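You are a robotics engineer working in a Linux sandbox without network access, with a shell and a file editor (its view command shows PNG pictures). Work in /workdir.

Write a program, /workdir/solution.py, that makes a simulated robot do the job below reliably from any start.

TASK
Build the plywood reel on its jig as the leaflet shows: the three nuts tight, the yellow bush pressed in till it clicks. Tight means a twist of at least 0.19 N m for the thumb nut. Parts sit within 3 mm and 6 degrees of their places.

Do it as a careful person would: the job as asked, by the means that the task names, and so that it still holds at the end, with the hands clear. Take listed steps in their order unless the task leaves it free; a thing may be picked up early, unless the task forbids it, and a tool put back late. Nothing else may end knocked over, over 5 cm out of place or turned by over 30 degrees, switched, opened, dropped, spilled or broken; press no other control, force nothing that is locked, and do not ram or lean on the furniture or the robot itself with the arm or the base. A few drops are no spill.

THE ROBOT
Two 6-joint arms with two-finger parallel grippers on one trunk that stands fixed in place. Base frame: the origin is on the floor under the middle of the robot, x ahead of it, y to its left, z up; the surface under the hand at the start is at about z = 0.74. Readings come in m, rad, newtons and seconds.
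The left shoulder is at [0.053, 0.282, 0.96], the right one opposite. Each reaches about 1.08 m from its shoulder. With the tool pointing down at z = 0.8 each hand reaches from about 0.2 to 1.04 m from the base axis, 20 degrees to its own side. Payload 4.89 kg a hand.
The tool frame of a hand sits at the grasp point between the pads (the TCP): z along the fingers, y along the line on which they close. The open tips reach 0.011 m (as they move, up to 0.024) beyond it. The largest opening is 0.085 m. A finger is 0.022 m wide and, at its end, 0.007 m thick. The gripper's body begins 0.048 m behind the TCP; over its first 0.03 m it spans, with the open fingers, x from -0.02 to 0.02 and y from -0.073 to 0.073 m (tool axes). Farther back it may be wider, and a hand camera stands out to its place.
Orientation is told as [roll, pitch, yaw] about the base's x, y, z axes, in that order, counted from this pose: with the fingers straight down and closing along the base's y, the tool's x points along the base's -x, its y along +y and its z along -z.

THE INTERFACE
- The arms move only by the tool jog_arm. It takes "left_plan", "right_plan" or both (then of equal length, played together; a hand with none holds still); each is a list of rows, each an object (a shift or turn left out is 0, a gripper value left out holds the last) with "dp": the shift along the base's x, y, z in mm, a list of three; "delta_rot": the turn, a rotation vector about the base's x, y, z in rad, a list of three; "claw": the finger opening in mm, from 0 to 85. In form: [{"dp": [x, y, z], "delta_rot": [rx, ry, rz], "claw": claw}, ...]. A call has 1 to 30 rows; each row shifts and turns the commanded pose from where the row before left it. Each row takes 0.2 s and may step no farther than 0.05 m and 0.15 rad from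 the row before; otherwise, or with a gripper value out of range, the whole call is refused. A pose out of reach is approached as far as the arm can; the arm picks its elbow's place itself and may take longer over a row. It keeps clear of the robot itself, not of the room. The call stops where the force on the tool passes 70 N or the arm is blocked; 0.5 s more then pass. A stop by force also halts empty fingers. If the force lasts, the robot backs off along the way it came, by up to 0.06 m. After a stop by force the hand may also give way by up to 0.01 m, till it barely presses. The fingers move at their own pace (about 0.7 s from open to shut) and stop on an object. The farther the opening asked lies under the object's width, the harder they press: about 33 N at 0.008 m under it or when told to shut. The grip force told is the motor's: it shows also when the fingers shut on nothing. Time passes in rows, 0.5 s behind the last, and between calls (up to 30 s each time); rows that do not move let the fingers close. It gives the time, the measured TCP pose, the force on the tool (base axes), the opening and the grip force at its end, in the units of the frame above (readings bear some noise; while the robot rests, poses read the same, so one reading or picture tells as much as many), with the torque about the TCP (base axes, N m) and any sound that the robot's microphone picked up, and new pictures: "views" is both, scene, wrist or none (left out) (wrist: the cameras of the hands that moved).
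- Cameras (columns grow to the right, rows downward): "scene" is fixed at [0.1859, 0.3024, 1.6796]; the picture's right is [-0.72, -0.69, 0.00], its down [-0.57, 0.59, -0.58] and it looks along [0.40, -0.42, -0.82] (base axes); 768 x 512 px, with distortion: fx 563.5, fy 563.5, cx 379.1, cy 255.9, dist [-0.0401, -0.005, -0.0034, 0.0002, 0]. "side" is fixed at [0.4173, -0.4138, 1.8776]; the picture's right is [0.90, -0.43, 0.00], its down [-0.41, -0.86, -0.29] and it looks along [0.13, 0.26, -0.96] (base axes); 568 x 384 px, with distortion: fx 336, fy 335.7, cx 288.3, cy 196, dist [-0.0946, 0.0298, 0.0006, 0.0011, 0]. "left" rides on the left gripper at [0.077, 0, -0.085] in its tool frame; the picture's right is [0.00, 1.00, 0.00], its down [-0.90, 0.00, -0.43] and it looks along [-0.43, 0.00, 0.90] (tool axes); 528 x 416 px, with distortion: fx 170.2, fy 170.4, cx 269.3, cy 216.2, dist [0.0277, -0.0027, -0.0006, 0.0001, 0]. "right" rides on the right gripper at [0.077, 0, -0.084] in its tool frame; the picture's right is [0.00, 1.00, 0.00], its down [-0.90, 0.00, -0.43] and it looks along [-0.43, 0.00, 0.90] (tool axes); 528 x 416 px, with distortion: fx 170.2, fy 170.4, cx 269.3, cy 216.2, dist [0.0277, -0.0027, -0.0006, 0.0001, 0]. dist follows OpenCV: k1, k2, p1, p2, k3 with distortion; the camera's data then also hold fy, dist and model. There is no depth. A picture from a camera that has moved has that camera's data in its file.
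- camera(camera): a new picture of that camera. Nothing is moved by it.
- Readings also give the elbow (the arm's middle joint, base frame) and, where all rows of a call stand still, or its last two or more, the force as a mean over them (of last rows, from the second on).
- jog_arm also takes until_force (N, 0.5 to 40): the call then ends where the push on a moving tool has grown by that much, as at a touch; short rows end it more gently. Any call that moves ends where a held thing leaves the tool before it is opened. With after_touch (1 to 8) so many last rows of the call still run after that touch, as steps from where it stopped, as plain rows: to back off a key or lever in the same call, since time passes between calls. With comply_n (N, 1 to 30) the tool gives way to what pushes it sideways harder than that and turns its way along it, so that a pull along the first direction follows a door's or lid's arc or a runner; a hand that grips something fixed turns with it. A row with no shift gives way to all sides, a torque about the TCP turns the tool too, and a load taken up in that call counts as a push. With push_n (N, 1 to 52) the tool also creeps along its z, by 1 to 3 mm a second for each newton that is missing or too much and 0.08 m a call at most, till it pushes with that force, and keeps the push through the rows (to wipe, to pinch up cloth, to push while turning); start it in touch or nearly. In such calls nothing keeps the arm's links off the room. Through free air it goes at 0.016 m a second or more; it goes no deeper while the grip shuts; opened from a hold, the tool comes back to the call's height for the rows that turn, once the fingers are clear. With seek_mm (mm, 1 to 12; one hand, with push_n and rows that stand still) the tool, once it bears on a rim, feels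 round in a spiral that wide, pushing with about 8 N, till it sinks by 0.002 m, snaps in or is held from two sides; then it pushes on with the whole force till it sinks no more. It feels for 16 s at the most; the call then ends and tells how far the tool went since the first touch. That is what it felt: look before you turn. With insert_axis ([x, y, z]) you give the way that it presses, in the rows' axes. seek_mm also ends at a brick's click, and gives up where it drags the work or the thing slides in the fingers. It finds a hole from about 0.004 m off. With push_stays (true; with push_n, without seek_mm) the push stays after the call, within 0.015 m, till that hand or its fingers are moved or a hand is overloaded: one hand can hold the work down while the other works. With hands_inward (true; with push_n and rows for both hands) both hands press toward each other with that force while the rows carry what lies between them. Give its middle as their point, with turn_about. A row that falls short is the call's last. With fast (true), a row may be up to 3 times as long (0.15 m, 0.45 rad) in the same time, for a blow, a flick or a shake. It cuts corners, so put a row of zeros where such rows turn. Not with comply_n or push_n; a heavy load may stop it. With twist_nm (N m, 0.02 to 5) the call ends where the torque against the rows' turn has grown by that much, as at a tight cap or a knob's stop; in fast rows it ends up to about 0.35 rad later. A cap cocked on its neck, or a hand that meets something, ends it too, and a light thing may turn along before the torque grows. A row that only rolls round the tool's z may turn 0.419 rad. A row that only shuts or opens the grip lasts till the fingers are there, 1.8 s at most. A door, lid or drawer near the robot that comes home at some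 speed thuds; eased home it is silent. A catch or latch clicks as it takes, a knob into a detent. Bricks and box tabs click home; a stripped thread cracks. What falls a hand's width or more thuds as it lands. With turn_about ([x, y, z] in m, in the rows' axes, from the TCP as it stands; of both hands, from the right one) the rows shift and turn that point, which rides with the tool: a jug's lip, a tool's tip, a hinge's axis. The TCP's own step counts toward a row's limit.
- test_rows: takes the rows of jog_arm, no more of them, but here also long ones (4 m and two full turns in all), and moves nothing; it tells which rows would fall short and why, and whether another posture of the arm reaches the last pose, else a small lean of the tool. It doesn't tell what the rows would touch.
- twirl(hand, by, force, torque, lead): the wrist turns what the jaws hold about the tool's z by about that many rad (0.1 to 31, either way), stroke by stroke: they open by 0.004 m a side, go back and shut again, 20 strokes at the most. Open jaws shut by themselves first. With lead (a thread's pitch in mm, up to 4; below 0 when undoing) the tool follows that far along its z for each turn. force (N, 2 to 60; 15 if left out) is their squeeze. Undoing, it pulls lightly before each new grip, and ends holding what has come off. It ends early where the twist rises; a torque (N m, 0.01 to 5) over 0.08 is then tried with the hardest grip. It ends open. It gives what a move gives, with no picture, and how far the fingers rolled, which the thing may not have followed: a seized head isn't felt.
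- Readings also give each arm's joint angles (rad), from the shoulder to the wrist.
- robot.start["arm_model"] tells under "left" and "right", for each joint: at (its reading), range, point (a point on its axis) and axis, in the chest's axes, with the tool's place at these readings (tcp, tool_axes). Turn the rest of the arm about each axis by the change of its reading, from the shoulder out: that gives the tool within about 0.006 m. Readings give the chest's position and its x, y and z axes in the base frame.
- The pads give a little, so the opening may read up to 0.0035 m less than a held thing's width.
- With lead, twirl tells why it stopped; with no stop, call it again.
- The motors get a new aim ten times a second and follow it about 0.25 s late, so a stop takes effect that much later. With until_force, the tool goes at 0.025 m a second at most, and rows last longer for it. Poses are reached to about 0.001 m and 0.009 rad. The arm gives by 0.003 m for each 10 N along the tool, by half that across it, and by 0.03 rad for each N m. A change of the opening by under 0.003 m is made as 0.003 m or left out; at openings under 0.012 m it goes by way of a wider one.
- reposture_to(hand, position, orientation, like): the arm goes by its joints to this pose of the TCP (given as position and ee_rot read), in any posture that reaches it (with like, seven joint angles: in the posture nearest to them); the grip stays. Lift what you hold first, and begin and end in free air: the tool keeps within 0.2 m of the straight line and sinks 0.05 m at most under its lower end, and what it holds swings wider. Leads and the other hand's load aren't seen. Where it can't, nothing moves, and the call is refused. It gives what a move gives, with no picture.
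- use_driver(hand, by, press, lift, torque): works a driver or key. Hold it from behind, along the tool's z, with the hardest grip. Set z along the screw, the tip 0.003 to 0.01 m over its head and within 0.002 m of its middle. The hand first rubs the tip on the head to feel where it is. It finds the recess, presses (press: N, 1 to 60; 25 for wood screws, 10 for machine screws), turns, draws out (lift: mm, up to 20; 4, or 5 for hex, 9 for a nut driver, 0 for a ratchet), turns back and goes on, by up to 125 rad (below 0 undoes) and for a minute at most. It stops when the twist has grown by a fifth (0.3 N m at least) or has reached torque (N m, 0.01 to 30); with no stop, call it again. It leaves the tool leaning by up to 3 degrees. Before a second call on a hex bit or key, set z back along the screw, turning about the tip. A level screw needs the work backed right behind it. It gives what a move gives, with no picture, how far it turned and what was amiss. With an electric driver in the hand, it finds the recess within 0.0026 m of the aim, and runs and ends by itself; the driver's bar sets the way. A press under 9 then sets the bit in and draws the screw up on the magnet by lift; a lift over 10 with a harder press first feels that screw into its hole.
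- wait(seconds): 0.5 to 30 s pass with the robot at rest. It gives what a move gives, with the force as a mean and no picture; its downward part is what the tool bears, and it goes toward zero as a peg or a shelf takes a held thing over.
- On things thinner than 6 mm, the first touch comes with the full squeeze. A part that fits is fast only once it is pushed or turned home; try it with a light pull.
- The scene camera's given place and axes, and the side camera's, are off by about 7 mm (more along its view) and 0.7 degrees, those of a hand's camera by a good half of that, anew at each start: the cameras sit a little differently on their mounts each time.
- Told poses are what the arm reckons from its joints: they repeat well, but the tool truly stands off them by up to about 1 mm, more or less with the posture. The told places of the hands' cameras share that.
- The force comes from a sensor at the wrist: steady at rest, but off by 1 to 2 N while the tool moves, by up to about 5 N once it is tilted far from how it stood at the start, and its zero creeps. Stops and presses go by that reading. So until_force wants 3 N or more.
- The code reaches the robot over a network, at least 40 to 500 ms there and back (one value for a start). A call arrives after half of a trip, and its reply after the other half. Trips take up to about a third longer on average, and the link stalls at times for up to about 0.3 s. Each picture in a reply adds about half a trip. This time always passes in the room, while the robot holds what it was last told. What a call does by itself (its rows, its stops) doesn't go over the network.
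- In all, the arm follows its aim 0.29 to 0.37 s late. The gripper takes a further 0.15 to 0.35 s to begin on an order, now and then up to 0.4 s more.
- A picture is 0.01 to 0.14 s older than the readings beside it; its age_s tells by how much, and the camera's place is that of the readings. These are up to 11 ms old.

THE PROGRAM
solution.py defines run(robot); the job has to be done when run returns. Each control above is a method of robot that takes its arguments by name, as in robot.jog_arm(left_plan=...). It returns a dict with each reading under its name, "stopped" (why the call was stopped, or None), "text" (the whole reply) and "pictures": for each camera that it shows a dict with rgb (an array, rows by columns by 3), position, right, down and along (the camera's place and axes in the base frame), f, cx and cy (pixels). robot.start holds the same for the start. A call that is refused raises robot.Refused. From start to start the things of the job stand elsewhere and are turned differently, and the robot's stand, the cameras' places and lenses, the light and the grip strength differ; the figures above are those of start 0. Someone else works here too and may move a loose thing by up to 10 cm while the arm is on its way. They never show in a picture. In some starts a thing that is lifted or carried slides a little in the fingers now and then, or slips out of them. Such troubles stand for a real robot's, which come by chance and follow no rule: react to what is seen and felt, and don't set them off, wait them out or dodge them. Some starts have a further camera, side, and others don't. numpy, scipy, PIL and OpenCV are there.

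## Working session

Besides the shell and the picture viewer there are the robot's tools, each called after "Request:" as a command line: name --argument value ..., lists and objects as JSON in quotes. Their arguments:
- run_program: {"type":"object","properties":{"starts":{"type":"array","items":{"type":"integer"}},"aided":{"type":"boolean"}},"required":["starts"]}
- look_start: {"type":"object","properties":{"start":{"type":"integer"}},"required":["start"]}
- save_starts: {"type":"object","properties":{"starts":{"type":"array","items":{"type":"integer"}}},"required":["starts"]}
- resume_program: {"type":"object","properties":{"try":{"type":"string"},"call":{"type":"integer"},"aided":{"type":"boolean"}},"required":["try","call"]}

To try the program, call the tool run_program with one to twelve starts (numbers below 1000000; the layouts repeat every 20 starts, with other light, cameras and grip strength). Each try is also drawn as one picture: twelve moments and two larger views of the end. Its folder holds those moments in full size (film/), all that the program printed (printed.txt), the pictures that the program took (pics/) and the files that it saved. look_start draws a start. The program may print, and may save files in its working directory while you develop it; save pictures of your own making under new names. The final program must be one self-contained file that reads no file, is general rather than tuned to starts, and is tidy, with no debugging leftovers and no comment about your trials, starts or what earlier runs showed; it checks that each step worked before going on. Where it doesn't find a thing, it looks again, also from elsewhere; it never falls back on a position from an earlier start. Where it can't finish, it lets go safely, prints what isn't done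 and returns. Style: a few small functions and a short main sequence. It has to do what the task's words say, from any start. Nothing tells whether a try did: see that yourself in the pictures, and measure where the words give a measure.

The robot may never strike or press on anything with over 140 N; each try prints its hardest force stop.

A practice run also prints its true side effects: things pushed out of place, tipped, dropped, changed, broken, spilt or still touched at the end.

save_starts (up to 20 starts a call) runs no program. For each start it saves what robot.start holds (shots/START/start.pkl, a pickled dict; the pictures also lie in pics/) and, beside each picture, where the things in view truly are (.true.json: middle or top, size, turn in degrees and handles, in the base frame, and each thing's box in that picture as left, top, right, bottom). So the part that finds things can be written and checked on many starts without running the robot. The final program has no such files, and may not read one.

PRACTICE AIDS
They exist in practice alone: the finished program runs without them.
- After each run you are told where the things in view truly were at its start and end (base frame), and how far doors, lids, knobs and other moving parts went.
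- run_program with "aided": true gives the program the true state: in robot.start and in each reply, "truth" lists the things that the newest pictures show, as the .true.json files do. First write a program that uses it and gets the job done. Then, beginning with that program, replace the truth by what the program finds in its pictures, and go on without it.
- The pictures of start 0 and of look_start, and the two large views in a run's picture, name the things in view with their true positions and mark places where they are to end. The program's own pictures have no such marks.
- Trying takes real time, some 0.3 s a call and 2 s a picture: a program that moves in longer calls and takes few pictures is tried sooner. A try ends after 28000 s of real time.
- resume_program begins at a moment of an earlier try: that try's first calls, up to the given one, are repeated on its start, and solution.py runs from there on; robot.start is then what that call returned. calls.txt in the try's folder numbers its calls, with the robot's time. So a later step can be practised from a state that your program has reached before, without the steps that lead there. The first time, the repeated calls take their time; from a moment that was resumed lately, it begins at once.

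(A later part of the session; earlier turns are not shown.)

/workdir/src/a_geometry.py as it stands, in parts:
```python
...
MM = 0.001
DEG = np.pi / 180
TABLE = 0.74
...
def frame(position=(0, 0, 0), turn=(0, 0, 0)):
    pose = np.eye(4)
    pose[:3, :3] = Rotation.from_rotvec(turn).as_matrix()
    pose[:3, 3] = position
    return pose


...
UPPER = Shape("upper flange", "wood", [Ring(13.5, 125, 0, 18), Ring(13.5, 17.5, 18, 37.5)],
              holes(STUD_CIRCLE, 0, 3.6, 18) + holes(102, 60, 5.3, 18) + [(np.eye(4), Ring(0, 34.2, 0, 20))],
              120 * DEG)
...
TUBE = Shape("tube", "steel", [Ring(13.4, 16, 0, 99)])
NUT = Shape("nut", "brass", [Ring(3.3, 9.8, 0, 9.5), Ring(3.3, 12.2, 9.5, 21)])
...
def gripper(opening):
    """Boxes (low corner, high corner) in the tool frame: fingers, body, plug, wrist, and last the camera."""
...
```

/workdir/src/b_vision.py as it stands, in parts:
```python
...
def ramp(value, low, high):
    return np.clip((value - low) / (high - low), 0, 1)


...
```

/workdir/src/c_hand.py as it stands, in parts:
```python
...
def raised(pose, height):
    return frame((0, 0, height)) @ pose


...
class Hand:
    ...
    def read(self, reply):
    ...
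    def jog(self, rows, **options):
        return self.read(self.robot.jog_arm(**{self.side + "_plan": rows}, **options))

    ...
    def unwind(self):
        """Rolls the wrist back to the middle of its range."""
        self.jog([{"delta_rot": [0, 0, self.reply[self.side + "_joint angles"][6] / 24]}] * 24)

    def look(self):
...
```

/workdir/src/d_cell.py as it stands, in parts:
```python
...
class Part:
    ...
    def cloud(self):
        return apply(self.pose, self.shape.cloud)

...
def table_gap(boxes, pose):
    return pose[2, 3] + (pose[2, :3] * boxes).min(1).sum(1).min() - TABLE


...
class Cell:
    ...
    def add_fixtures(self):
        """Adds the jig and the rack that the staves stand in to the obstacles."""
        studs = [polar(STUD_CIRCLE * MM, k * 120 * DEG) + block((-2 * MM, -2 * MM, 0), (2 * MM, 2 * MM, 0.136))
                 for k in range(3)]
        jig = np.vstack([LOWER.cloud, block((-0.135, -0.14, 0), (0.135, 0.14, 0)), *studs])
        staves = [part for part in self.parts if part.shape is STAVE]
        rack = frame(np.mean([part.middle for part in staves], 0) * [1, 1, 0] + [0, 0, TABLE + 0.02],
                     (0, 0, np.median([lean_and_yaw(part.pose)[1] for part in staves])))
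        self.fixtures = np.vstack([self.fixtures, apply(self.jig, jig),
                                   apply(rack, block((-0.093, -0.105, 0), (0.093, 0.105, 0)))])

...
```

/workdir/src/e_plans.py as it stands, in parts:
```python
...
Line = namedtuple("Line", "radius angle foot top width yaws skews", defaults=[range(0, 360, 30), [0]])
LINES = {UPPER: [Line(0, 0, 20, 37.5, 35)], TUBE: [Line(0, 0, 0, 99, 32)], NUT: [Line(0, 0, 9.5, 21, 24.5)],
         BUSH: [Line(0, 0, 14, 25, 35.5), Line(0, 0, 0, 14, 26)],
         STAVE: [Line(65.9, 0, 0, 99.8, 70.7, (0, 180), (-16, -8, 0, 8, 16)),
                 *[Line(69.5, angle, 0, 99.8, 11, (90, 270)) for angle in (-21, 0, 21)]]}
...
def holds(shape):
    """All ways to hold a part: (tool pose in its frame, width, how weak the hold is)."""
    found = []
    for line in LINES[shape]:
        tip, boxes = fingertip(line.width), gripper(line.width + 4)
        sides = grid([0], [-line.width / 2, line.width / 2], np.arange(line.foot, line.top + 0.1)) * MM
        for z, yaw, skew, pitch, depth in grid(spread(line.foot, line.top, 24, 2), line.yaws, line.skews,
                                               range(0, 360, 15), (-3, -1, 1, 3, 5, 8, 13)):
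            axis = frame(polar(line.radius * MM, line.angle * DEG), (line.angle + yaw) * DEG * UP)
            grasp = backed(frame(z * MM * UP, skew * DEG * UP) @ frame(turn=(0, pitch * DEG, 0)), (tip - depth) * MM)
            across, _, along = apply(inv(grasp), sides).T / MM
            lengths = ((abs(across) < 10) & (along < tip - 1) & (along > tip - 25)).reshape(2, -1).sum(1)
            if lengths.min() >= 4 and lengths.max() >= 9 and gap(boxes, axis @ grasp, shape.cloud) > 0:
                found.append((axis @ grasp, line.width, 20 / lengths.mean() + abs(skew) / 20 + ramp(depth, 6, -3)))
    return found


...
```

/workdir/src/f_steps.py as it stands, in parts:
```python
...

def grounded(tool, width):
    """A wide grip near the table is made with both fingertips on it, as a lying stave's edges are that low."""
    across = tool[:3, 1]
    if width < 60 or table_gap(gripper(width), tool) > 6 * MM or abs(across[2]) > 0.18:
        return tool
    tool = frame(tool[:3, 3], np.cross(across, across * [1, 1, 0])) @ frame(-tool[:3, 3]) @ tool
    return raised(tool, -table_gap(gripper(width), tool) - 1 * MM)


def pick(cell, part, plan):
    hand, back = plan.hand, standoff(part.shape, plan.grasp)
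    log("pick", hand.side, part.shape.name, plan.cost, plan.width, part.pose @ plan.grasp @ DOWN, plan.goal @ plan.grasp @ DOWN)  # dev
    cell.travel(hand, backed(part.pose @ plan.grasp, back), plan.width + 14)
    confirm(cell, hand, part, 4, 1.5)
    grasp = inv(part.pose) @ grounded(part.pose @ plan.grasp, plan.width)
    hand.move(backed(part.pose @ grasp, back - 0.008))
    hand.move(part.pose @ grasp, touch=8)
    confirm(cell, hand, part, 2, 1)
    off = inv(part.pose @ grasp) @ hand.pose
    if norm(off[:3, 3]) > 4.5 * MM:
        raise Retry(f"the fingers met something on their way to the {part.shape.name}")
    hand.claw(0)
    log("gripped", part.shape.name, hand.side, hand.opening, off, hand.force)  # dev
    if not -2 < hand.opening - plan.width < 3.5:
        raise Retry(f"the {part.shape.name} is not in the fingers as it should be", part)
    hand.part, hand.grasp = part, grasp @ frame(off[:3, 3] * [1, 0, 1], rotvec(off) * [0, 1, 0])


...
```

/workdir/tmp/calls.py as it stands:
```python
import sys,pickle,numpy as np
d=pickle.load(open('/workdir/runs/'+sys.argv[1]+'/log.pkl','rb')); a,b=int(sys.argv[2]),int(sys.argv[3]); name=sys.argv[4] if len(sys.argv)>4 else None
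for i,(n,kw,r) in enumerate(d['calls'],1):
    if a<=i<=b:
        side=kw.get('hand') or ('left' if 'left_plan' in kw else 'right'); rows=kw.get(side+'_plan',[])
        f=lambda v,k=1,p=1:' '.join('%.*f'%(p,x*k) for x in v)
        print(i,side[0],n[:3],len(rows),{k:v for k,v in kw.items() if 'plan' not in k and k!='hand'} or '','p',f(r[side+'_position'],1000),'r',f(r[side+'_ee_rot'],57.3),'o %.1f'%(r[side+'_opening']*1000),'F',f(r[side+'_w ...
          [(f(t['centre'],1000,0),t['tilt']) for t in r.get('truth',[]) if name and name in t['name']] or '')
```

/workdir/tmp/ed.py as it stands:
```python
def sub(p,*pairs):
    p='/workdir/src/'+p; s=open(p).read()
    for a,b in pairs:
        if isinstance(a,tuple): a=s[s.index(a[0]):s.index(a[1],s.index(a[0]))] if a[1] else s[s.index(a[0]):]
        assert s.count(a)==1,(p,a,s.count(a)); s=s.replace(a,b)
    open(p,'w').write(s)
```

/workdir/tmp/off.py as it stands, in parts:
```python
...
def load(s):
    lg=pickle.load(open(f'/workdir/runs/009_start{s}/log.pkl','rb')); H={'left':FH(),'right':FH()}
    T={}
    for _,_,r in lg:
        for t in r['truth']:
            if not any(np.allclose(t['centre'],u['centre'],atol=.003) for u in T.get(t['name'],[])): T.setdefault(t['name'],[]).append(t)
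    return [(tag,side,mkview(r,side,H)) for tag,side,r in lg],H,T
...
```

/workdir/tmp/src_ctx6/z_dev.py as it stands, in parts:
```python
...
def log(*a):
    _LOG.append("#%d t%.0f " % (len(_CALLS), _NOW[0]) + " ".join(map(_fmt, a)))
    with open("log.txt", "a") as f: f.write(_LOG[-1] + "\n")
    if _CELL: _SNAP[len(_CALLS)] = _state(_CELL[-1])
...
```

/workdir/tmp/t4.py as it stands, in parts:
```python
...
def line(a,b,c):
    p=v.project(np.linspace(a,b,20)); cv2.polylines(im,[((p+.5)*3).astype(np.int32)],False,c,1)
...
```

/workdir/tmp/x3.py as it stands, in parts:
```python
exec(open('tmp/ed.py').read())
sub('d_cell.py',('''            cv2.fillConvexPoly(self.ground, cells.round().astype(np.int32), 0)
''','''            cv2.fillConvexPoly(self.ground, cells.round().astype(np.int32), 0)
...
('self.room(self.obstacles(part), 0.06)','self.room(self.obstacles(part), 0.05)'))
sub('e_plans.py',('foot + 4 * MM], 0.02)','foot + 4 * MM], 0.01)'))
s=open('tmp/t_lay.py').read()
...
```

```bash
cd /workdir; python3 - <<'EOF'
import pickle,numpy as np
d=pickle.load(open('runs/023_start143/log.pkl','rb'))
for i in list(range(359,381)):
    n,kw,r=d['calls'][i-1]; side=kw.get('hand') or ('left' if 'left_plan' in kw else 'right')
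    print(i,side,n,np.round(r[side+'_joint angles'],2),np.round(r[side+'_ee_rot'],2))
print(d['start']['arm_model']['left']['range'] if 'range' in d['start']['arm_model']['left'] else d['start']['arm_model']['left'])
print(d['calls'][373][2]['text'][:1500])
print(d['calls'][375][2]['text'][:1500])
EOF
```

```text
359 left jog_arm [0.42 0.66 0.   1.2  1.86 1.57 0.41] [ 0.  0. -0.]
360 left jog_arm [0.41 0.69 0.   1.25 1.93 1.57 0.41] [ 0.  0. -0.]
361 left twirl [ 0.42  0.69  0.    1.25  1.94  1.57 -2.72] [-0.   -0.   -3.14]
362 left twirl [ 0.42  0.7   0.    1.24  1.93  1.59 -2.71] [-0.02  0.   -3.13]
363 left twirl [ 0.42  0.7   0.    1.24  1.93  1.58 -0.25] [ 0.01  0.01 -0.67]
364 left jog_arm [ 0.42  0.7   0.    1.24  1.93  1.58 -0.25] [ 0.01  0.01 -0.67]
365 left jog_arm [ 0.42  0.7   0.    1.24  1.94  1.58 -0.5 ] [ 0.01  0.01 -0.92]
366 left jog_arm [ 0.42  0.67  0.    1.21  1.87  1.58 -0.5 ] [ 0.01  0.01 -0.92]
367 left jog_arm [ 0.42  0.67  0.    1.21  1.87  1.58 -0.5 ] [ 0.01  0.01 -0.92]
368 left jog_arm [ 0.42  0.66  0.    1.19  1.85  1.58 -0.5 ] [ 0.01  0.01 -0.92]
369 left jog_arm [0.4  0.44 0.   1.56 2.   1.57 0.4 ] [ 0. -0.  0.]
370 left jog_arm [0.4  0.44 0.   1.56 2.   1.57 0.4 ] [ 0. -0. -0.]
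371 left jog_arm [0.4  0.48 0.   1.6  2.08 1.57 0.4 ] [ 0. -0. -0.]
372 left twirl [ 0.4   0.49  0.    1.58  2.05  1.58 -2.56] [-0.02 -0.01 -2.96]
373 left twirl [ 0.4   0.48  0.    1.6   2.09  1.57 -2.56] [-0.    0.   -2.96]
374 left twirl [ 0.4   0.49  0.    1.6   2.08  1.57 -1.7 ] [-0.    0.   -2.09]
375 left jog_arm [ 0.4   0.49  0.    1.6   2.08  1.57 -1.7 ] [-0.    0.   -2.09]
376 left jog_arm [ 0.41  0.49  0.    1.59  2.08  1.58 -3.06] [-0.01  0.    2.82]
377 left jog_arm [ 0.41  0.46  0.    1.56  2.02  1.58 -3.06] [-0.01  0.    2.82]
378 left jog_arm [ 0.41  0.46  0.    1.56  2.02  1.58 -3.06] [-0.01  0.    2.82]
379 left jog_arm [ 0.41  0.37  0.    1.34  1.71  1.58 -3.06] [-0.01  0.    2.82]
380 left jog_arm [ 0.41  0.36  0.    1.35  1.71  1.58 -3.06] [-0.01  0.    2.82]
[[-2.96706, 2.96706], [-1.65806, 1.95477], [0.0, 0.0], [0.03491, 2.86234], [-1.15192, 4.76475], [-2.96706, 2.96706], [-3.05433, 3.05433]]
time: 1127.2
left_position: [0.598, 0.0487, 0.9011]
left_ee_rot: [-0.002, 0.002, -2.094]
left_wrist_force: [-0.1, -0.1, 0.0]
left_mean force: [0.01, -0.2, -0.05]
left_moment: [0.01, -0.02, 0.03]
left_opening: 0.0374
left_finger_force: 0.1
left_joint angles: [0.398, 0.487, 0.0, 1.597, 2.082, 1.573, -1.696]
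left_elbow: [0.2401, 0.3359, 1.336]
right_position: [0.4206, -0.5502, 1.0601]
right_ee_rot: [0.0, 0.0, 0.007]
right_wrist_force: [0.0, -0.4, 0.0]
right_mean force: [0.07, -0.51, 0.09]
right_moment: [0.05, 0.0, -0.02]
right_opening: 0.0853
right_finger_force: 0.0
right_joint angles: [-0.703, -0.305, 0.0, 2.039, 1.733, 1.569, -0.71]
right_elbow: [-0.0331, -0.332, 1.365]
chest position: [-0.0001, 0.0001, 0.9599]
chest axes: [[1.0, 0.0, 0.0], [0.0, 1.0, 0.0], [0.0, 0.0, 1.0]]
fingers rolled: 2.391
strokes: 3
stopped: the twist at the wrist rose to the torque asked for
time: 1133.2
left_position: [0.5971, 0.0454, 0.9014]
left_ee_rot: [-0.012, 0.002, 2.817]
left_wrist_force: [0.2, 0.6, 0.1]
left_moment: [-0.1, 0.03, 0.0]
left_opening: 0.0374
left_finger_force: 0.0
left_joint angles: [0.407, 0.489, 0.0, 1.593, 2.084, 1.583, -3.058]
left_elbow: [0.24, 0.3338, 1.3348]
left hand out of reach, approached as far as the arm can: row 21 (row 21: joint 6 at its end (1 is at the shoulder); short by 0.001 m and 0.07 rad)
right_position: [0.4206, -0.5503, 1.0601]
right_ee_rot: [0.0, 0.0, 0.007]
right_wrist_force: [0.1, -0.6, 0.2]
right_moment: [0.09, 0.01, -0.01]
right_opening: 0.0853
right_finger_force: 0.0
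right_joint angles: [-0.703, -0.305, 0.0, 2.039, 1.733, 1.569, -0.71]
right_elbow: [-0.0331, -0.332, 1.365]
left joints allow a turn about the tool's z of: [0.0, -6.109]
chest position: [-0.0001, 0.0001, 0.9599]
chest axes: [[1.0, 0.0, 0.0], [0.0, 1.0, 0.0], [0.0, 0.0, 1.0]]
```

```bash
cd /workdir; python3 - <<'EOF'
import pickle,numpy as np,glob
for run in ('023_start143','023_start136','023_start141','023_start137'):
    d=pickle.load(open('runs/%s/log.pkl'%run,'rb'))
    for i,(n,kw,r) in enumerate(d['calls'],1):
        side=kw.get('hand') or ('left' if 'left_plan' in kw else 'right')
        rows=kw.get(side+'_plan',[])
        if len(rows)==24 and 'dp' not in rows[0]:
            p=d['calls'][i-2][2]
            print(run,i,side,'j1 %.2f'%p[side+'_joint angles'][0],'before j7 %.2f yaw %.2f'%(p[side+'_joint angles'][6],p[side+'_ee_rot'][2]),'after j7 %.2f yaw %.2f'%(r[side+'_joint angles'][6],r[side+'_ee_rot'][2]))
EOF
tail -n +1 runs/023_start142/log.txt | sed -n '/#28[0-9]/,$p' | cut -c1-220 | head -90
```

```text
023_start143 365 left j1 0.42 before j7 -0.25 yaw -0.67 after j7 -0.50 yaw -0.92
023_start143 376 left j1 0.40 before j7 -1.70 yaw -2.09 after j7 -3.06 yaw 2.82
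023_start136 324 right j1 0.31 before j7 -1.38 yaw 1.68 after j7 0.00 yaw 0.31
023_start136 335 right j1 0.41 before j7 0.46 yaw -0.06 after j7 -0.00 yaw 0.41
023_start136 346 right j1 0.28 before j7 0.66 yaw -0.38 after j7 -0.00 yaw 0.28
023_start136 354 right j1 0.31 before j7 0.61 yaw -0.30 after j7 0.00 yaw 0.31
023_start136 363 right j1 0.40 before j7 0.71 yaw -0.31 after j7 0.00 yaw 0.40
023_start136 372 right j1 0.28 before j7 0.72 yaw -0.44 after j7 -0.00 yaw 0.28
023_start141 323 right j1 0.38 before j7 0.00 yaw 0.38 after j7 0.00 yaw 0.38
023_start141 334 right j1 0.50 before j7 -0.40 yaw 0.90 after j7 0.00 yaw 0.50
023_start141 345 right j1 0.35 before j7 0.48 yaw -0.13 after j7 0.00 yaw 0.35
023_start141 354 right j1 0.38 before j7 0.54 yaw -0.16 after j7 -0.01 yaw 0.38
023_start141 363 right j1 0.50 before j7 0.69 yaw -0.20 after j7 -0.00 yaw 0.50
023_start141 372 right j1 0.35 before j7 0.57 yaw -0.22 after j7 -0.01 yaw 0.36
023_start137 323 right j1 0.35 before j7 -0.24 yaw 0.59 after j7 0.00 yaw 0.35
023_start137 334 right j1 0.46 before j7 0.26 yaw 0.20 after j7 0.00 yaw 0.46
023_start137 345 right j1 0.32 before j7 0.39 yaw -0.07 after j7 0.00 yaw 0.32
023_start137 353 right j1 0.35 before j7 0.66 yaw -0.30 after j7 -0.01 yaw 0.36
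023_start137 362 right j1 0.46 before j7 0.91 yaw -0.44 after j7 -0.00 yaw 0.47
023_start137 371 right j1 0.33 before j7 0.44 yaw -0.12 after j7 -0.00 yaw 0.33
#280 t547 lowered True 11.63 (-1.20 -0.60 -0.80)
#281 t550 sought  it sank and bears again, or is held fro 0.93 <-0.3 -0.4 0.9|0.1 -0.3 0.0>
#284 t553 confirm nut <-0.3 -0.7 -0.1|0.0 -0.0 0.0> 0.68
#284 t553 STEP mount nut 3
#284 t553 plan_move nut [0.625 -0.124 0.750] 240 50
#284 t553 pick right nut 4.82 24.50 <624.7 -128.8 770.1|11.3 -12.1 85.8> <590.2 -400.0 770.3|-0.0 -15.0 -0.0>
#287 t589 confirm nut <-1.2 0.4 0.1|-0.0 -0.0 0.0> 0.80
#290 t592 confirm nut <0.6 0.2 0.0|-0.0 0.0 0.0> 0.62
#291 t594 gripped nut right 24.80 <-1.0 0.1 -0.4|0.3 0.3 -0.1> 1.67
#293 t597 RETRY the nut slipped out of the fingers
#321 t644 still there upper flange [0.674 0.049 0.869] [-0.602 0.265 0.245] 0.85
#321 t644 still there bush [0.803 0.413 0.752] [0.174 -0.128 0.372] 0.90
#321 t644 still there nut [0.647 0.098 0.884] [-0.765 0.638 0.474] 0.81
#321 t644 still there nut [0.730 0.050 0.883] [0.2 0.2 -1.4] 0.71
#321 t644 best fit nut [0.599 -0.205 0.750] 175.63 0.68 0.84
#333 t691 best fit nut [0.598 -0.206 0.750] 178.54 0.69 0.86
#333 t691 STEP mount nut 3
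#333 t691 plan_move nut [0.598 -0.206 0.750] 19 0
#333 t691 shove nut right 2 <565.9 -208.6 767.0|0.0 0.0 0.0> <614.9 -208.6 767.0|0.0 0.0 0.0>
#337 t731 shoved <614.8 -209.4 767.2|0.1 -0.2 -0.1> None
#337 t731 RETRY no nut is found that a hand can take to its place
#364 t777 still there upper flange [0.674 0.049 0.869] [-0.563 0.226 0.263] 0.86
#364 t777 still there bush [0.803 0.413 0.752] [0.451 -0.005 -0.121] 0.90
#364 t777 still there nut [0.647 0.098 0.884] [-0.599 0.602 -0.044] 0.80
#364 t777 still there nut [0.730 0.050 0.883] [0.2 0.3 -1.5] 0.73
#364 t777 best fit nut [0.638 -0.205 0.750] 174.71 0.65 0.80
#376 t823 best fit nut [0.638 -0.205 0.750] 177.83 0.67 0.84
#376 t823 STEP mount nut 3
#376 t823 plan_move nut [0.638 -0.205 0.750] 20 0
#376 t823 shove nut left 2 <605.6 -202.4 766.7|0.0 0.0 0.0> <654.6 -202.4 766.7|0.0 0.0 0.0>
#382 t873 shoved <654.5 -203.0 767.2|0.1 0.0 0.4> None
#382 t873 RETRY no nut is found that a hand can take to its place
#407 t917 still there upper flange [0.674 0.049 0.869] [-0.600 0.237 0.267] 0.86
#407 t917 still there bush [0.803 0.413 0.752] [0.158 -0.344 0.218] 0.91
#407 t917 still there nut [0.647 0.098 0.884] [-0.663 0.580 0.538] 0.80
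#407 t917 still there nut [0.730 0.050 0.883] [0.269 0.405 -1.199] 0.73
#407 t917 best fit nut [0.678 -0.205 0.750] 175.43 0.68 0.84
#419 t962 best fit nut [0.677 -0.205 0.750] 178.43 0.69 0.86
#419 t962 STEP mount nut 3
#419 t962 plan_move nut [0.677 -0.205 0.750] 21 0
#419 t962 shove nut right 2 <709.8 -204.9 767.2|0.0 0.0 -0.0> <660.8 -204.9 767.2|0.0 0.0 -0.0>
#423 t1003 shoved <660.6 -205.2 767.7|-0.1 0.3 0.3> None
#423 t1003 RETRY no nut is found that a hand can take to its place
#450 t1048 still there upper flange [0.674 0.049 0.869] [-0.718 0.302 0.256] 0.85
#450 t1048 still there bush [0.803 0.413 0.752] [0.198 -0.044 0.039] 0.91
#450 t1048 still there nut [0.647 0.098 0.884] [-0.767 0.318 0.426] 0.76
#450 t1048 still there nut [0.730 0.050 0.883] [0.2 0.4 -1.5] 0.77
#450 t1048 best fit nut [0.637 -0.204 0.750] 177.35 0.67 0.82
#462 t1094 best fit nut [0.636 -0.204 0.750] 178.91 0.69 0.86
#462 t1094 STEP mount nut 3
#462 t1094 plan_move nut [0.636 -0.204 0.750] 20 0
#462 t1094 shove nut right 2 <608.7 -187.8 766.9|0.0 0.0 -30.0> <651.1 -212.3 766.9|0.0 0.0 -30.0>
#466 t1135 shoved <650.7 -212.8 767.0|0.1 -0.0 -30.3> None
#466 t1135 RETRY no nut is found that a hand can take to its place
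```

```bash
cd /workdir; cat tmp/v.py; grep -v "still there\|align\|base <" runs/023_start133/log.txt | sed -n '/^#1[89][0-9]/,$p' | cut -c1-220 | head -30; python3 tmp/calls.py 023_start133 190 208 | cut -c1-200
```

```text
exec(open('/workdir/tmp/off.py').read())
R=Run(sys.argv[1]); box=None if 'full' in sys.argv else (134,110,404,380)
ns=[int(a) for a in sys.argv[2:] if a.isdigit()]
sheet([R.img(n,box,500 if box is None else 400) for n in ns],min(len(ns),3))
#181 t439 in hand stave <0.6 0.6 -1.3|0.1 -0.1 -0.1> 0.77 0.76 [0.0 0.0]
#191 t450 lowered True 4.61 (0.20 -0.10 -0.10)
#192 t468 sought  -0.20 <0.1 2.8 -0.4|-0.4 -0.2 -1.3>
#195 t472 confirm stave <0.3 0.5 -0.8|-0.1 -0.0 0.0> 0.77
#195 t472 STEP mount stave 4
#195 t472 pick left stave 5.42 11 <700.1 295.3 830.0|-0.1 -0.1 89.9> <564.6 -85.0 845.0|0.0 -0.0 -60.0>
#198 t479 confirm stave <0.2 0.7 0.8|0.0 -0.2 0.1> 0.80
#201 t483 confirm stave <-0.2 0.2 1.0|-0.1 0.0 -0.1> 0.73
#202 t484 gripped stave left 11.30 <-0.5 -0.5 1.0|0.2 -0.1 -0.5> 1.55
#204 t493 RETRY the stave slipped out of the fingers
#229 t535 best fit stave [0.861 -0.387 0.751] 77.38 0.26 0.33
#240 t587 best fit stave [0.853 -0.393 0.797] 153.04 0.25 0.29
#266 t658 best fit stave [0.865 -0.118 0.833] 152.78 0.38 0.45
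#281 t713 best fit stave [0.893 -0.130 0.824] 45.56 0.28 0.33
#307 t779 best fit stave [0.859 -0.094 0.831] 142.19 0.42 0.51
#320 t829 best fit stave [0.876 -0.113 0.871] 45.31 0.32 0.40
#320 t829 STEP mount stave 4
#320 t829 pick left stave 5.36 11 <637.8 294.9 830.7|-0.3 -0.1 89.4> <564.6 -85.0 845.0|0.0 -0.0 -60.0>
#325 t865 confirm stave <0.2 0.1 1.8|0.0 -0.1 0.7> 0.83
#328 t869 confirm stave <-0.0 -0.4 1.9|0.1 0.1 -0.0> 0.80
#329 t871 gripped stave left 11.30 <-1.2 0.9 1.6|0.3 -0.1 -0.3> 1.02
#333 t882 in hand stave <0.6 0.5 -1.3|-0.1 -0.2 0.5> 0.70 0.70 [-1.5 -1.5]
#337 t888 lowered False 0.26 (-0.10 1.70 3.80)
#340 t891 confirm stave <0.2 -0.3 -0.6|0.0 0.0 -0.2> 0.79
#340 t891 STEP mount stave 5
#340 t891 pick left stave 4.02 11 <576.9 294.9 829.6|-0.1 0.0 -89.8> <624.8 19.2 845.0|0.0 -0.0 -0.0>
#344 t898 confirm stave <0.2 -1.6 1.4|-0.0 -0.1 -0.1> 0.77
#347 t902 confirm stave <0.1 0.5 2.0|-0.0 0.1 -0.2> 0.72
#348 t903 gripped stave left 11.30 <-0.2 -0.9 2.6|-0.1 0.2 -0.2> 1.54
#352 t912 in hand stave <0.5 0.3 -1.3|0.2 -0.2 0.0> 0.69 0.66 [0.0 0.0]
190 l jog 1 {'views': 'wrist'} p 685.2 -16.7 853.3 r 0.2 0.3 -60.1 o 11.3 F 0.6 0.0 0.1   
191 l jog 1 {'until_force': 6} p 685.8 -17.2 847.6 r 0.2 0.3 -60.1 o 11.3 F 0.2 -0.1 -0.1  stopped in row 1 (left hand): the force on th 
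192 l jog 2 {'push_n': 12, 'seek_mm': 3} p 684.1 -15.3 842.8 r 0.3 -0.3 -61.6 o 11.3 F 1.6 -4.7 8.9   
193 l jog 2  p 684.1 -15.3 842.9 r 0.3 -0.4 -61.6 o 24.0 F -0.2 -0.3 0.5   
194 l jog 2  p 683.1 -13.7 890.4 r 0.2 0.2 -61.1 o 24.0 F 0.0 0.0 0.1   
195 l jog 1 {'views': 'wrist'} p 683.2 -13.9 890.7 r 0.2 0.2 -61.1 o 24.0 F -0.3 -0.1 0.0   
196 l jog 21  p 699.6 295.4 891.5 r 0.0 0.0 89.9 o 24.0 F 0.0 -0.7 0.5   
197 l jog 1  p 699.7 294.8 879.8 r 0.0 -0.1 89.8 o 24.0 F 0.5 -0.1 1.0   
198 l jog 1 {'views': 'wrist'} p 699.8 294.8 880.0 r 0.0 -0.1 89.8 o 24.0 F 0.5 0.2 1.0   
199 l jog 1  p 699.7 295.7 874.3 r -0.5 -0.1 89.8 o 24.0 F 0.0 -0.1 1.1   
200 l jog 2 {'until_force': 8} p 700.5 296.5 830.9 r -0.5 -0.1 90.3 o 24.0 F -0.5 -0.1 1.3   
201 l jog 1 {'views': 'wrist'} p 700.5 296.5 831.0 r -0.5 -0.1 90.3 o 24.0 F -0.3 -0.3 1.2   
202 l jog 2  p 700.5 296.5 831.1 r -0.5 0.0 90.3 o 11.3 F -0.4 0.0 1.5   
203 l jog 6  p 699.6 296.6 1009.6 r -0.5 0.0 90.3 o 11.3 F 0.2 -0.2 -0.2   
204 l jog 21  p 568.7 -52.3 1009.8 r 0.5 -0.2 -44.0 o 0.0 F 0.1 0.0 0.5  stopped in row 19 (left hand): the held thing 
205 l jog 2  p 568.7 -52.1 1009.7 r 0.4 -0.2 -44.1 o 12.7 F 0.4 0.3 -0.1 thud, thud  
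206 l jog 2  p 568.6 -52.0 1049.6 r 0.4 -0.2 -44.1 o 12.7 F 0.2 -0.1 -0.1   
207 l jog 15  p 572.7 451.9 1050.1 r 0.0 0.0 5.7 o 84.7 F 0.5 -0.4 0.4   
208 l jog 1 {'views': 'wrist'} p 572.8 452.0 1049.9 r 0.2 0.0 5.6 o 84.7 F 0.0 -0.2 0.8   
```

```bash
cd /workdir; grep -v "still there\|align\|base <" runs/023_start140/log.txt | sed -n '/^#7[0-9] /,$p' | cut -c1-200 | grep -v "lowered\|in hand" | head -100
```

```text
#71 t200 confirm tube <0.0 -0.0 -0.5|-0.1 -0.2 0.0> 0.77
#71 t200 STEP mount stave 1
#71 t200 pick right stave 5.63 11 <751.2 95.2 829.9|-0.0 -0.1 89.9> <735.1 -184.7 845.0|0.0 -0.0 60.0>
#76 t216 confirm stave <-0.3 0.4 1.3|0.0 -0.1 0.0> 0.76
#79 t220 confirm stave <0.4 -0.3 0.8|-0.1 0.0 -0.1> 0.70
#80 t222 gripped stave right 11.20 <0.2 -0.3 -0.0|0.1 -0.0 -0.2> 1.27
#82 t228 RETRY the stave slipped out of the fingers
#110 t283 best fit stave [0.758 -0.148 0.812] 160.28 0.67 0.79
#123 t338 best fit stave [0.758 -0.148 0.811] 160.22 0.69 0.81
#123 t338 STEP mount stave 1
#123 t338 plan_move stave [0.758 -0.148 0.811] 845 40
#123 t338 pick right stave 2.67 70.70 <746.1 -152.0 848.7|0.8 -4.7 20.4> <595.8 -445.0 829.7|0.0 15.0 -0.0>
#126 t375 confirm stave <-0.4 -0.0 0.2|-0.0 0.1 0.1> 0.79
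#129 t380 confirm stave <0.3 -0.4 0.5|-0.2 -0.0 -0.1> 0.80
#130 t382 gripped stave right 70.80 <-1.6 -0.3 0.6|0.1 -0.1 0.3> 0.75
#135 t394 set down True <-0.4 -0.8 0.9|-0.0 0.3 0.1>
#138 t398 confirm stave <0.2 -1.5 -0.5|-0.0 0.1 0.5> 0.91
#138 t398 STEP mount stave 1
#138 t398 pick right stave 5.59 11 <688.9 95.5 829.6|-0.2 0.0 90.2> <735.1 -184.7 845.0|0.0 -0.0 60.0>
#142 t406 confirm stave <0.5 0.6 0.6|-0.0 -0.2 -0.6> 0.75
#145 t411 confirm stave <-0.1 -0.1 0.9|-0.1 -0.0 0.2> 0.72
#146 t412 gripped stave right 11.20 <0.9 -0.5 0.3|0.1 -0.1 0.0> 0.67
#161 t436 confirm stave <-0.1 -1.4 -1.4|0.1 -0.2 0.3> 0.78
#161 t436 STEP mount stave 2
#161 t436 pick right stave 4.21 11 <627.0 97.0 829.3|-0.3 -0.1 90.2> <674.9 -219.5 845.0|0.0 -0.0 -0.0>
#165 t443 confirm stave <0.2 -1.2 1.4|0.0 -0.1 -0.3> 0.80
#168 t448 confirm stave <-0.1 -0.0 1.1|-0.1 0.1 -0.2> 0.70
#169 t450 gripped stave right 11.20 <0.1 -0.5 1.2|-0.4 -0.1 -0.2> 0.59
#170 t453 RETRY the stave slipped out of the fingers
#198 t507 best fit stave [0.664 0.114 0.766] 91.15 0.60 0.70
#211 t568 best fit stave [0.664 0.114 0.766] 89.92 0.67 0.78
#211 t568 best fit stave [0.564 0.229 0.757] 91.85 0.68 0.86
#222 t623 best fit stave [0.565 0.229 0.757] 88.08 0.70 0.88
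#222 t623 best fit stave [0.701 0.198 0.795] 21.88 0.63 0.75
#233 t679 best fit stave [0.701 0.198 0.795] 21.57 0.68 0.79
#233 t679 STEP mount stave 2
#233 t679 pick right stave 3.97 11 <591.2 -444.0 828.3|0.1 -0.1 -89.5> <674.9 -219.5 845.0|0.0 -0.0 -0.0>
#238 t717 confirm stave <-0.7 -0.7 0.4|0.0 -0.0 -0.1> 0.81
#241 t722 confirm stave <-0.1 -0.1 0.4|0.0 -0.1 -0.0> 0.79
#242 t723 gripped stave right 11.20 <0.7 0.5 0.7|-0.5 0.3 -0.1> 0.55
#253 t743 confirm stave <0.4 -0.0 -0.8|0.1 0.0 -0.7> 0.79
#253 t743 STEP mount stave 3
#253 t743 plan_move stave [0.664 0.114 0.766] 2 0
#253 t743 pick left stave 7.87 70.70 <653.7 78.3 780.8|-5.2 -4.3 76.6> <557.6 365.0 763.3|0.0 -0.0 0.0>
#258 t772 confirm stave <-1.3 0.2 0.4|-0.1 0.6 0.0> 0.77
#261 t776 confirm stave <-0.5 0.2 1.1|0.0 0.5 -0.1> 0.59
#262 t779 gripped stave left 66.40 <1.4 0.0 0.2|-0.0 -0.4 0.0> 10.07
#262 t779 RETRY the stave is not in the fingers as it should be
#288 t826 best fit stave [0.665 0.114 0.766] 90.10 0.62 0.72
#303 t887 best fit stave [0.664 0.114 0.767] 89.71 0.67 0.79
#303 t887 STEP mount stave 3
#303 t887 plan_move stave [0.664 0.114 0.767] 2 0
#303 t887 pick right stave 7.89 70.70 <654.4 78.3 780.9|-5.1 -4.5 76.8> <557.6 -445.0 763.3|0.0 -0.0 0.0>
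#308 t932 confirm stave <-1.2 -1.1 -0.4|-0.1 0.7 -0.0> 0.70
#311 t936 confirm stave <-0.4 -0.0 1.1|0.1 0.4 0.1> 0.63
#312 t938 gripped stave right 69.20 <0.7 -0.6 1.0|0.4 -0.5 -0.1> 3.30
#313 t941 RETRY the stave slipped out of the fingers
#340 t990 best fit stave [0.655 0.110 0.766] 89.47 0.66 0.77
#355 t1051 best fit stave [0.655 0.110 0.767] 89.54 0.67 0.78
#355 t1051 STEP mount stave 3
#355 t1051 plan_move stave [0.655 0.110 0.767] 2 0
#355 t1051 pick left stave 7.62 70.70 <633.9 78.2 780.8|-5.9 -3.9 59.3> <557.6 365.0 763.3|0.0 -0.0 0.0>
#358 t1086 confirm stave <-1.1 -0.3 0.6|-0.2 0.7 0.2> 0.72
#361 t1090 confirm stave <-0.7 0.1 1.7|0.2 0.7 0.2> 0.65
#362 t1093 gripped stave left 68.40 <1.2 0.3 0.8|0.1 -0.9 -0.1> 5.01
#362 t1093 RETRY the stave is not in the fingers as it should be
#388 t1141 best fit stave [0.657 0.109 0.766] 89.56 0.72 0.85
#403 t1200 best fit stave [0.657 0.109 0.766] 89.62 0.75 0.88
#403 t1200 STEP mount stave 3
#403 t1200 plan_move stave [0.657 0.109 0.766] 0 0
#403 t1200 plan_move stave [0.747 0.195 0.791] 282 34
#403 t1200 pick left stave 2.13 70.70 <746.6 194.8 830.7|0.0 -0.1 0.5> <594.9 365.0 829.8|0.0 -0.0 0.0>
#406 t1236 confirm stave <0.4 1.0 3.8|0.0 0.1 -0.5> 0.86
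#409 t1240 confirm stave <-0.2 0.3 0.7|-0.0 -0.0 0.1> 0.83
#410 t1243 gripped stave left 70.80 <-0.2 -0.2 1.1|0.2 -0.2 0.2> 1.02
#415 t1253 set down True <0.1 0.7 0.9|-0.1 -0.0 -0.3>
#418 t1257 confirm stave <0.4 -5.2 -0.4|-0.1 -0.2 4.1> 0.89
#418 t1257 STEP mount stave 3
#418 t1257 pick left stave 5.83 11 <718.5 198.9 830.1|-17.9 15.9 -89.0> <735.1 -115.2 845.0|0.0 0.0 -60.0>
#422 t1264 confirm stave <0.2 0.5 -0.7|0.1 0.0 -0.5> 0.78
#425 t1269 confirm stave <-0.3 -0.7 1.4|-0.1 0.6 0.5> 0.77
#426 t1271 gripped stave left 11.60 <0.1 -0.2 0.7|-0.5 0.4 0.6> 3.46
#439 t1292 confirm stave <-0.6 -0.0 -0.8|-0.1 -0.0 0.3> 0.78
#439 t1292 STEP mount stave 4
#439 t1292 pick left stave 5.49 11 <598.4 364.8 828.8|-0.2 -0.1 94.1> <614.7 -184.7 845.0|0.0 0.0 -60.0>
#442 t1300 confirm stave <0.1 -0.7 -0.7|0.1 -0.2 0.4> 0.81
#445 t1304 confirm stave <-0.2 -0.3 0.8|0.1 0.1 -0.0> 0.80
#446 t1306 gripped stave left 11.20 <-0.5 0.5 0.8|0.4 0.2 0.0> 0.65
#459 t1331 confirm stave <-0.1 0.4 -0.3|0.1 0.1 -0.3> 0.80
#459 t1331 STEP mount stave 5
#459 t1331 plan_move stave [0.657 0.109 0.766] 0 0
#459 t1331 plan_move stave [0.565 0.229 0.757] 196 48
#459 t1331 pick left stave 7.92 70.70 <546.9 250.5 766.5|26.2 36.5 -46.8> <630.0 366.4 762.7|-3.1 -44.9 -7.6>
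#463 t1368 confirm stave <0.3 0.3 1.0|0.1 0.3 -0.6> 0.84
#466 t1373 confirm stave <0.7 -0.2 0.1|0.0 -0.5 -0.2> 0.72
#467 t1376 gripped stave left 68.00 <-0.3 -0.4 1.1|-0.3 -0.6 -0.3> 8.99
#467 t1376 RETRY the stave is not in the fingers as it should be
#493 t1425 best fit stave [0.564 0.228 0.758] 91.80 0.64 0.80
#506 t1482 best fit stave [0.564 0.229 0.758] 88.74 0.70 0.89
#506 t1482 STEP mount stave 5
```

```bash
cd /workdir; grep -v "still there\|align\|base <" runs/023_start140/log.txt | sed -n '/^#506 /,$p' | cut -c1-200 | grep -v "lowered\|in hand" | head -40; python3 tmp/v.py 023_start140 258 261 463 466 511 514
```

```text
#506 t1482 best fit stave [0.564 0.229 0.758] 88.74 0.70 0.89
#506 t1482 STEP mount stave 5
#506 t1482 plan_move stave [0.657 0.109 0.766] 0 0
#506 t1482 plan_move stave [0.564 0.229 0.758] 215 28
#506 t1482 pick right stave 8.14 70.70 <549.0 245.8 767.2|-13.9 -46.6 -52.0> <605.0 -443.6 812.6|-3.1 44.9 7.6>
#511 t1528 confirm stave <0.8 -0.7 2.4|-0.2 -0.5 -0.2> 0.78
#514 t1533 confirm stave <0.6 -0.1 -1.2|0.0 -0.7 -0.2> 0.61
#515 t1536 gripped stave right 67.70 <-0.2 0.1 1.6|0.1 -0.6 0.0> 3.97
#515 t1536 RETRY the stave is not in the fingers as it should be
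#543 t1592 best fit stave [0.564 0.227 0.757] 91.60 0.67 0.82
#556 t1650 best fit stave [0.564 0.228 0.757] 91.40 0.71 0.90
#556 t1650 STEP mount stave 5
#556 t1650 plan_move stave [0.657 0.109 0.766] 0 0
#556 t1650 plan_move stave [0.564 0.228 0.757] 184 48
#556 t1650 pick left stave 8.92 70.70 <546.0 248.4 766.8|26.7 36.8 -46.2> <630.0 366.4 762.7|-3.1 -44.9 -7.6>
#559 t1689 confirm stave <0.2 0.2 1.0|-0.0 0.3 -0.6> 0.80
#562 t1694 confirm stave <0.4 -0.4 -0.2|-0.0 -0.2 -0.1> 0.73
#563 t1697 gripped stave left 68.00 <0.3 -0.6 -0.0|-0.1 0.1 -0.0> 6.07
#563 t1697 RETRY the stave is not in the fingers as it should be
#589 t1745 best fit stave [0.563 0.227 0.757] 88.52 0.65 0.81
#602 t1801 best fit stave [0.563 0.227 0.757] 88.61 0.71 0.89
#602 t1801 STEP mount stave 5
#602 t1801 plan_move stave [0.657 0.109 0.766] 0 0
#602 t1801 plan_move stave [0.563 0.227 0.757] 175 43
#602 t1801 pick left stave 9.83 70.70 <537.4 257.9 766.4|0.2 -19.0 -52.4> <604.9 366.4 830.0|-5.2 74.9 6.8>
#605 t1840 confirm stave <1.6 -0.1 -0.4|-0.1 -1.1 -0.4> 0.79
#608 t1844 confirm stave <-0.6 0.2 0.6|-0.1 0.3 -0.2> 0.77
#609 t1847 gripped stave left 68.00 <0.3 -0.2 -0.2|-0.4 0.3 -0.1> 7.67
#609 t1847 RETRY the stave is not in the fingers as it should be
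```

View /workdir/tmp/m.png

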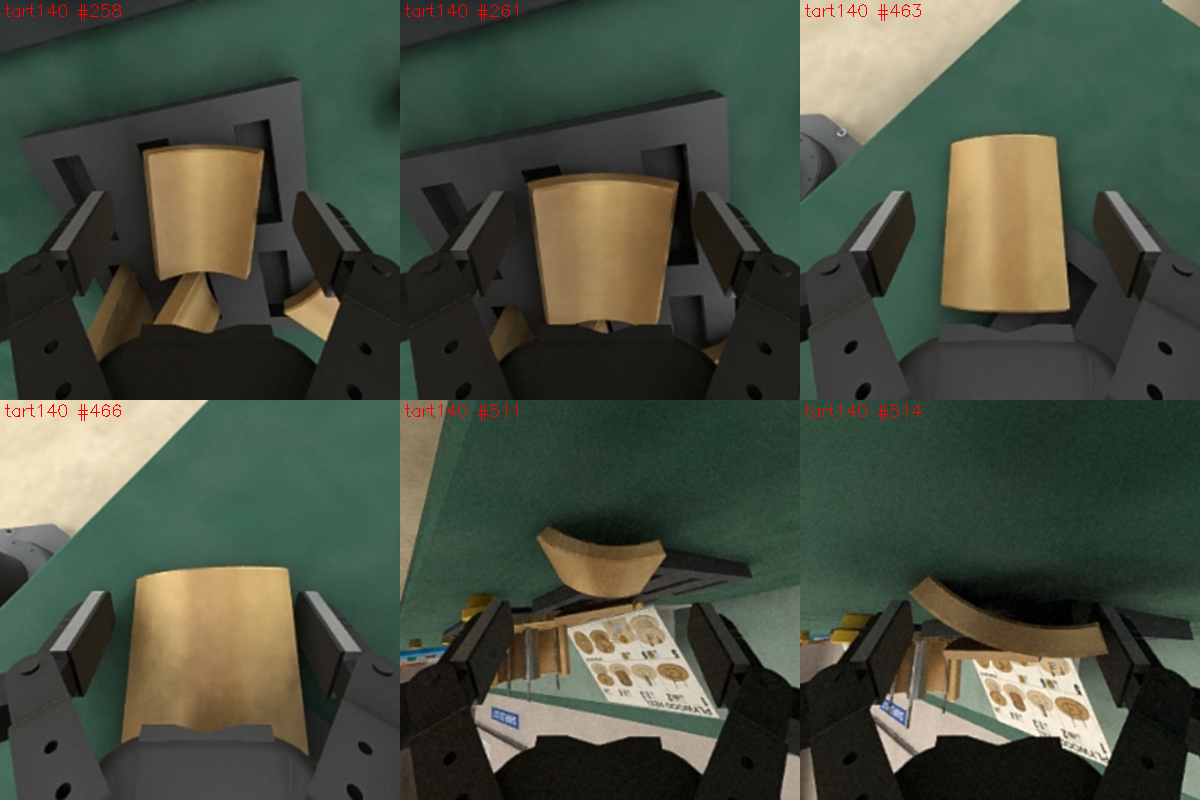

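```bash
cd /workdir; cat > tmp/x.py <<'EOF'
exec(open('tmp/ed.py').read())
sub('c_hand.py',
 ("""        self.jog([{"delta_rot": [0, 0, self.reply[self.side + "_joint angles"][6] / 24]}] * 24)
""","""        roll = self.sign * self.reply[self.side + "_joint angles"][6]
        self.jog([{"delta_rot": [0, 0, -roll / 24]}] * 24)
"""))
sub('e_plans.py',
 ("""LINES = {UPPER: [Line(0, 0, 20, 37.5, 35)], TUBE: [Line(0, 0, 0, 99, 32)], NUT: [Line(0, 0, 9.5, 21, 24.5)],
""","""LINES = {UPPER: [Line(0, 0, 20, 37.5, 35)], TUBE: [Line(0, 0, 0, 99, 32)],
         NUT: [Line(0, 0, 9.5, 21, 24.5), Line(0, 0, 0, 9.5, 19.7)],
"""),
 ("""                found.append((axis @ grasp, line.width, 20 / lengths.mean() + abs(skew) / 20 + ramp(depth, 6, -3)))
""","""                weakness = 20 / lengths.mean() + abs(skew) / 20 + ramp(depth, 6, -3)
                found.append((axis @ grasp, line.width * np.cos(skew * DEG), weakness))
"""))
sub('d_cell.py',("[0, 0, TABLE + 0.02],\n                     (0, 0, np.median","[0, 0, TABLE + 0.018],\n                     (0, 0, np.median"))
sub('f_steps.py',
 (("def grounded(tool, width):","def pick("),'''def grounded(part, tool, width):
    """A lying stave is gripped with both fingertips on what it lies on, as its edges are that low."""
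    across, floor = tool[:3, 1], part.cloud[:, 2].min() - TABLE
    floor *= floor > 0.01
    if width < 60 or table_gap(gripper(width), tool) > floor + 6 * MM or abs(across[2]) > 0.18:
        return tool
    tool = frame(tool[:3, 3], np.cross(across, across * [1, 1, 0])) @ frame(-tool[:3, 3]) @ tool
    return raised(tool, floor - table_gap(gripper(width), tool) - 1 * MM)


'''),
 ("grounded(part.pose @ plan.grasp, plan.width)","grounded(part, part.pose @ plan.grasp, plan.width)"))
EOF
python3 tmp/x.py; cat tmp/t_res.py tmp/resume.json; sed -n 1,60p tmp/j.py; cat tmp/off.py | head -50
```

```text
def _dev(robot):
    import json
    _, name, call, lost = min(json.load(open("/workdir/tmp/resume.json")), key=lambda r: abs(r[0] - robot.start["time"]))
    cell = restore(robot, name, call)
    for p in cell.parts:
        if p.seat and p.shape is STAVE and any(q.shape is UPPER and q.seat for q in cell.parts): p.rounds = 1
    troubles = (Retry, robot.Refused)
    for h in cell.hands: h.part = None
    if lost:
        cell.take_stock(np.array(lost))
    try:
        build(cell, troubles)
    except GiveUp as r:
        print("Stopped:", r)
    print([f"{step.__name__} {seat.name}" for step, seat in steps_left(cell)])
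[[640,"018_start118",268,null],[948,"017_start101",378,[0.55,0.0,0.9]]]
exec(open('/workdir/tmp/ev.py').read())
import json,re
def jviews(name,nums):
    H={}
    for l in open(f'/workdir/runs/{name}/log.txt'):
        m=re.search(r'calibrated (\w+) <([^|]*)\|([^>]*)>',l)
        if m:
            h=FH(); h.side=m[1]; h.mount=frame(np.array(m[2].split(),float)*MM,np.array(m[3].split(),float)*DEG); H[m[1]]=h
    out=[]
    for f in sorted(glob.glob(f'/workdir/runs/{name}/pics/*t.json')):
        b=os.path.basename(f); n=int(b.split('_')[0]); side=b.split('_')[1][:-5]
        if n not in nums or side not in H: continue
        p=json.load(open(f)); p['rgb']=cv2.imread(f[:-4]+'png')[...,::-1].copy()
        told=frame(p['position'],Rotation.from_matrix(np.column_stack([p['right'],p['down'],p['along']])).as_rotvec())
        lens=np.eye(4); lens[:3,:3]=np.column_stack([[0,1,0],[-.9026,0,-.4305],[-.4305,0,.9026]]); lens[:3,3]=[.077,0,-.0845]
        h=H[side]; h.pose=told@inv(lens); h.opening=85
        v=View(p,told,h); v.n=n; out.append(v)
    return out
def crop(v,pt,half=25,size=300):
    c=v.project(np.array([pt]))[0]
    im=cv2.getRectSubPix(v.picture['rgb'][...,::-1].copy(),(2*half,2*half),tuple(map(float,c)))
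    im=cv2.resize(im,(size,size),interpolation=cv2.INTER_CUBIC); cv2.putText(im,'#%d %.0f'%(getattr(v,'n',0),1000*norm(v.camera[:3,3]-pt)),(4,16),0,.55,(0,0,255),1); return im
# offline helpers
import pickle, glob, time, sys
import numpy as np
np.set_printoptions(suppress=True,linewidth=200,precision=2)
for f in sorted(glob.glob('/workdir/src/[a-y]_*.py')): exec(compile(open(f).read(),f,'exec'))
class FH:
    def __init__(s): s.mount=np.eye(4)
def toolpose(rep,side):
    p=np.eye(4); p[:3,:3]=Rotation.from_euler('xyz',rep[side+'_ee_rot']).as_matrix()@np.diag([-1.,1,-1]); p[:3,3]=rep[side+'_position']; return p
def mkview(rep,side,H):
    h=H[side]; h.pose=toolpose(rep,side); h.opening=rep[side+'_opening']*1000
    p=rep['pictures'][side]; told=frame(p['position'],Rotation.from_matrix(np.column_stack([p['right'],p['down'],p['along']])).as_rotvec())
    return View(p,told,h)
def load(s):
    lg=pickle.load(open(f'/workdir/runs/009_start{s}/log.pkl','rb')); H={'left':FH(),'right':FH()}
    T={}
    for _,_,r in lg:
        for t in r['truth']:
            if not any(np.allclose(t['centre'],u['centre'],atol=.003) for u in T.get(t['name'],[])): T.setdefault(t['name'],[]).append(t)
    return [(tag,side,mkview(r,side,H)) for tag,side,r in lg],H,T
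def six(p): return np.r_[p[:3,3]*1000,rotvec(p)/DEG]
def draw(view,items,z=3,crop=None,reach=1.5,fingers=False):
    im=cv2.resize(view.picture['rgb'][...,::-1].copy(),None,fx=z,fy=z,interpolation=cv2.INTER_CUBIC)
    allp=[]
    for shape,pose in items:
        shown,n,found,shift,cl=view.edges(shape,pose,reach)
        px=view.project(apply(pose,shape.point[shown])); allp.append(px)
        for p,s,c in zip(px,shift,cl):
            cv2.circle(im,tuple(np.round(((p+.5)*z-.5)*16).astype(int)),16,(0,255,0) if c>.2 and abs(s)<1 else (0,0,255),-1,cv2.LINE_AA,4)
    if fingers:
        for b in view.fingers:
            c=grid(*b.T); px=view.project(apply(view.tool,c))
            cv2.polylines(im,[cv2.convexHull(((px+.5)*z).astype(np.int32))],True,(255,255,0),1)
    if crop:
        a=np.vstack(allp)
        if len(a)==0: return np.zeros((crop,crop,3),np.uint8)
        c=(a.min(0)+a.max(0))/2*z; h=max((a.max(0)-a.min(0)).max()*z/2+8*z,20*z)
        im=cv2.resize(cv2.getRectSubPix(im,(int(2*h),int(2*h)),tuple(map(float,c))),(crop,crop),interpolation=cv2.INTER_AREA)
    return im
def sheet(ims,cols,out='/workdir/tmp/m.png'):
    ims=list(ims)
    while len(ims)%cols: ims.append(np.zeros_like(ims[0]))
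    cv2.imwrite(out,np.vstack([np.hstack(ims[i:i+cols]) for i in range(0,len(ims),cols)]))
def calibrate_off(V,H,T):
    j=T['lower reel flange'][0]['centre']; out={}
    for side in H:
        vs=[v for t,s,v in V if t=='cal' and s==side]
        p=frame([j[0]+.004,j[1]-.003,.75])
        p=refine(LOWER,p,vs,(10,10,1,.05,.05,.5),reaches=(12,8,5,3,2),hand=H[side])
        out[side]=refine(LOWER,p,vs,(10,10,1,.05,.05,2),reaches=(2,1.5,1.5),hand=H[side])
```

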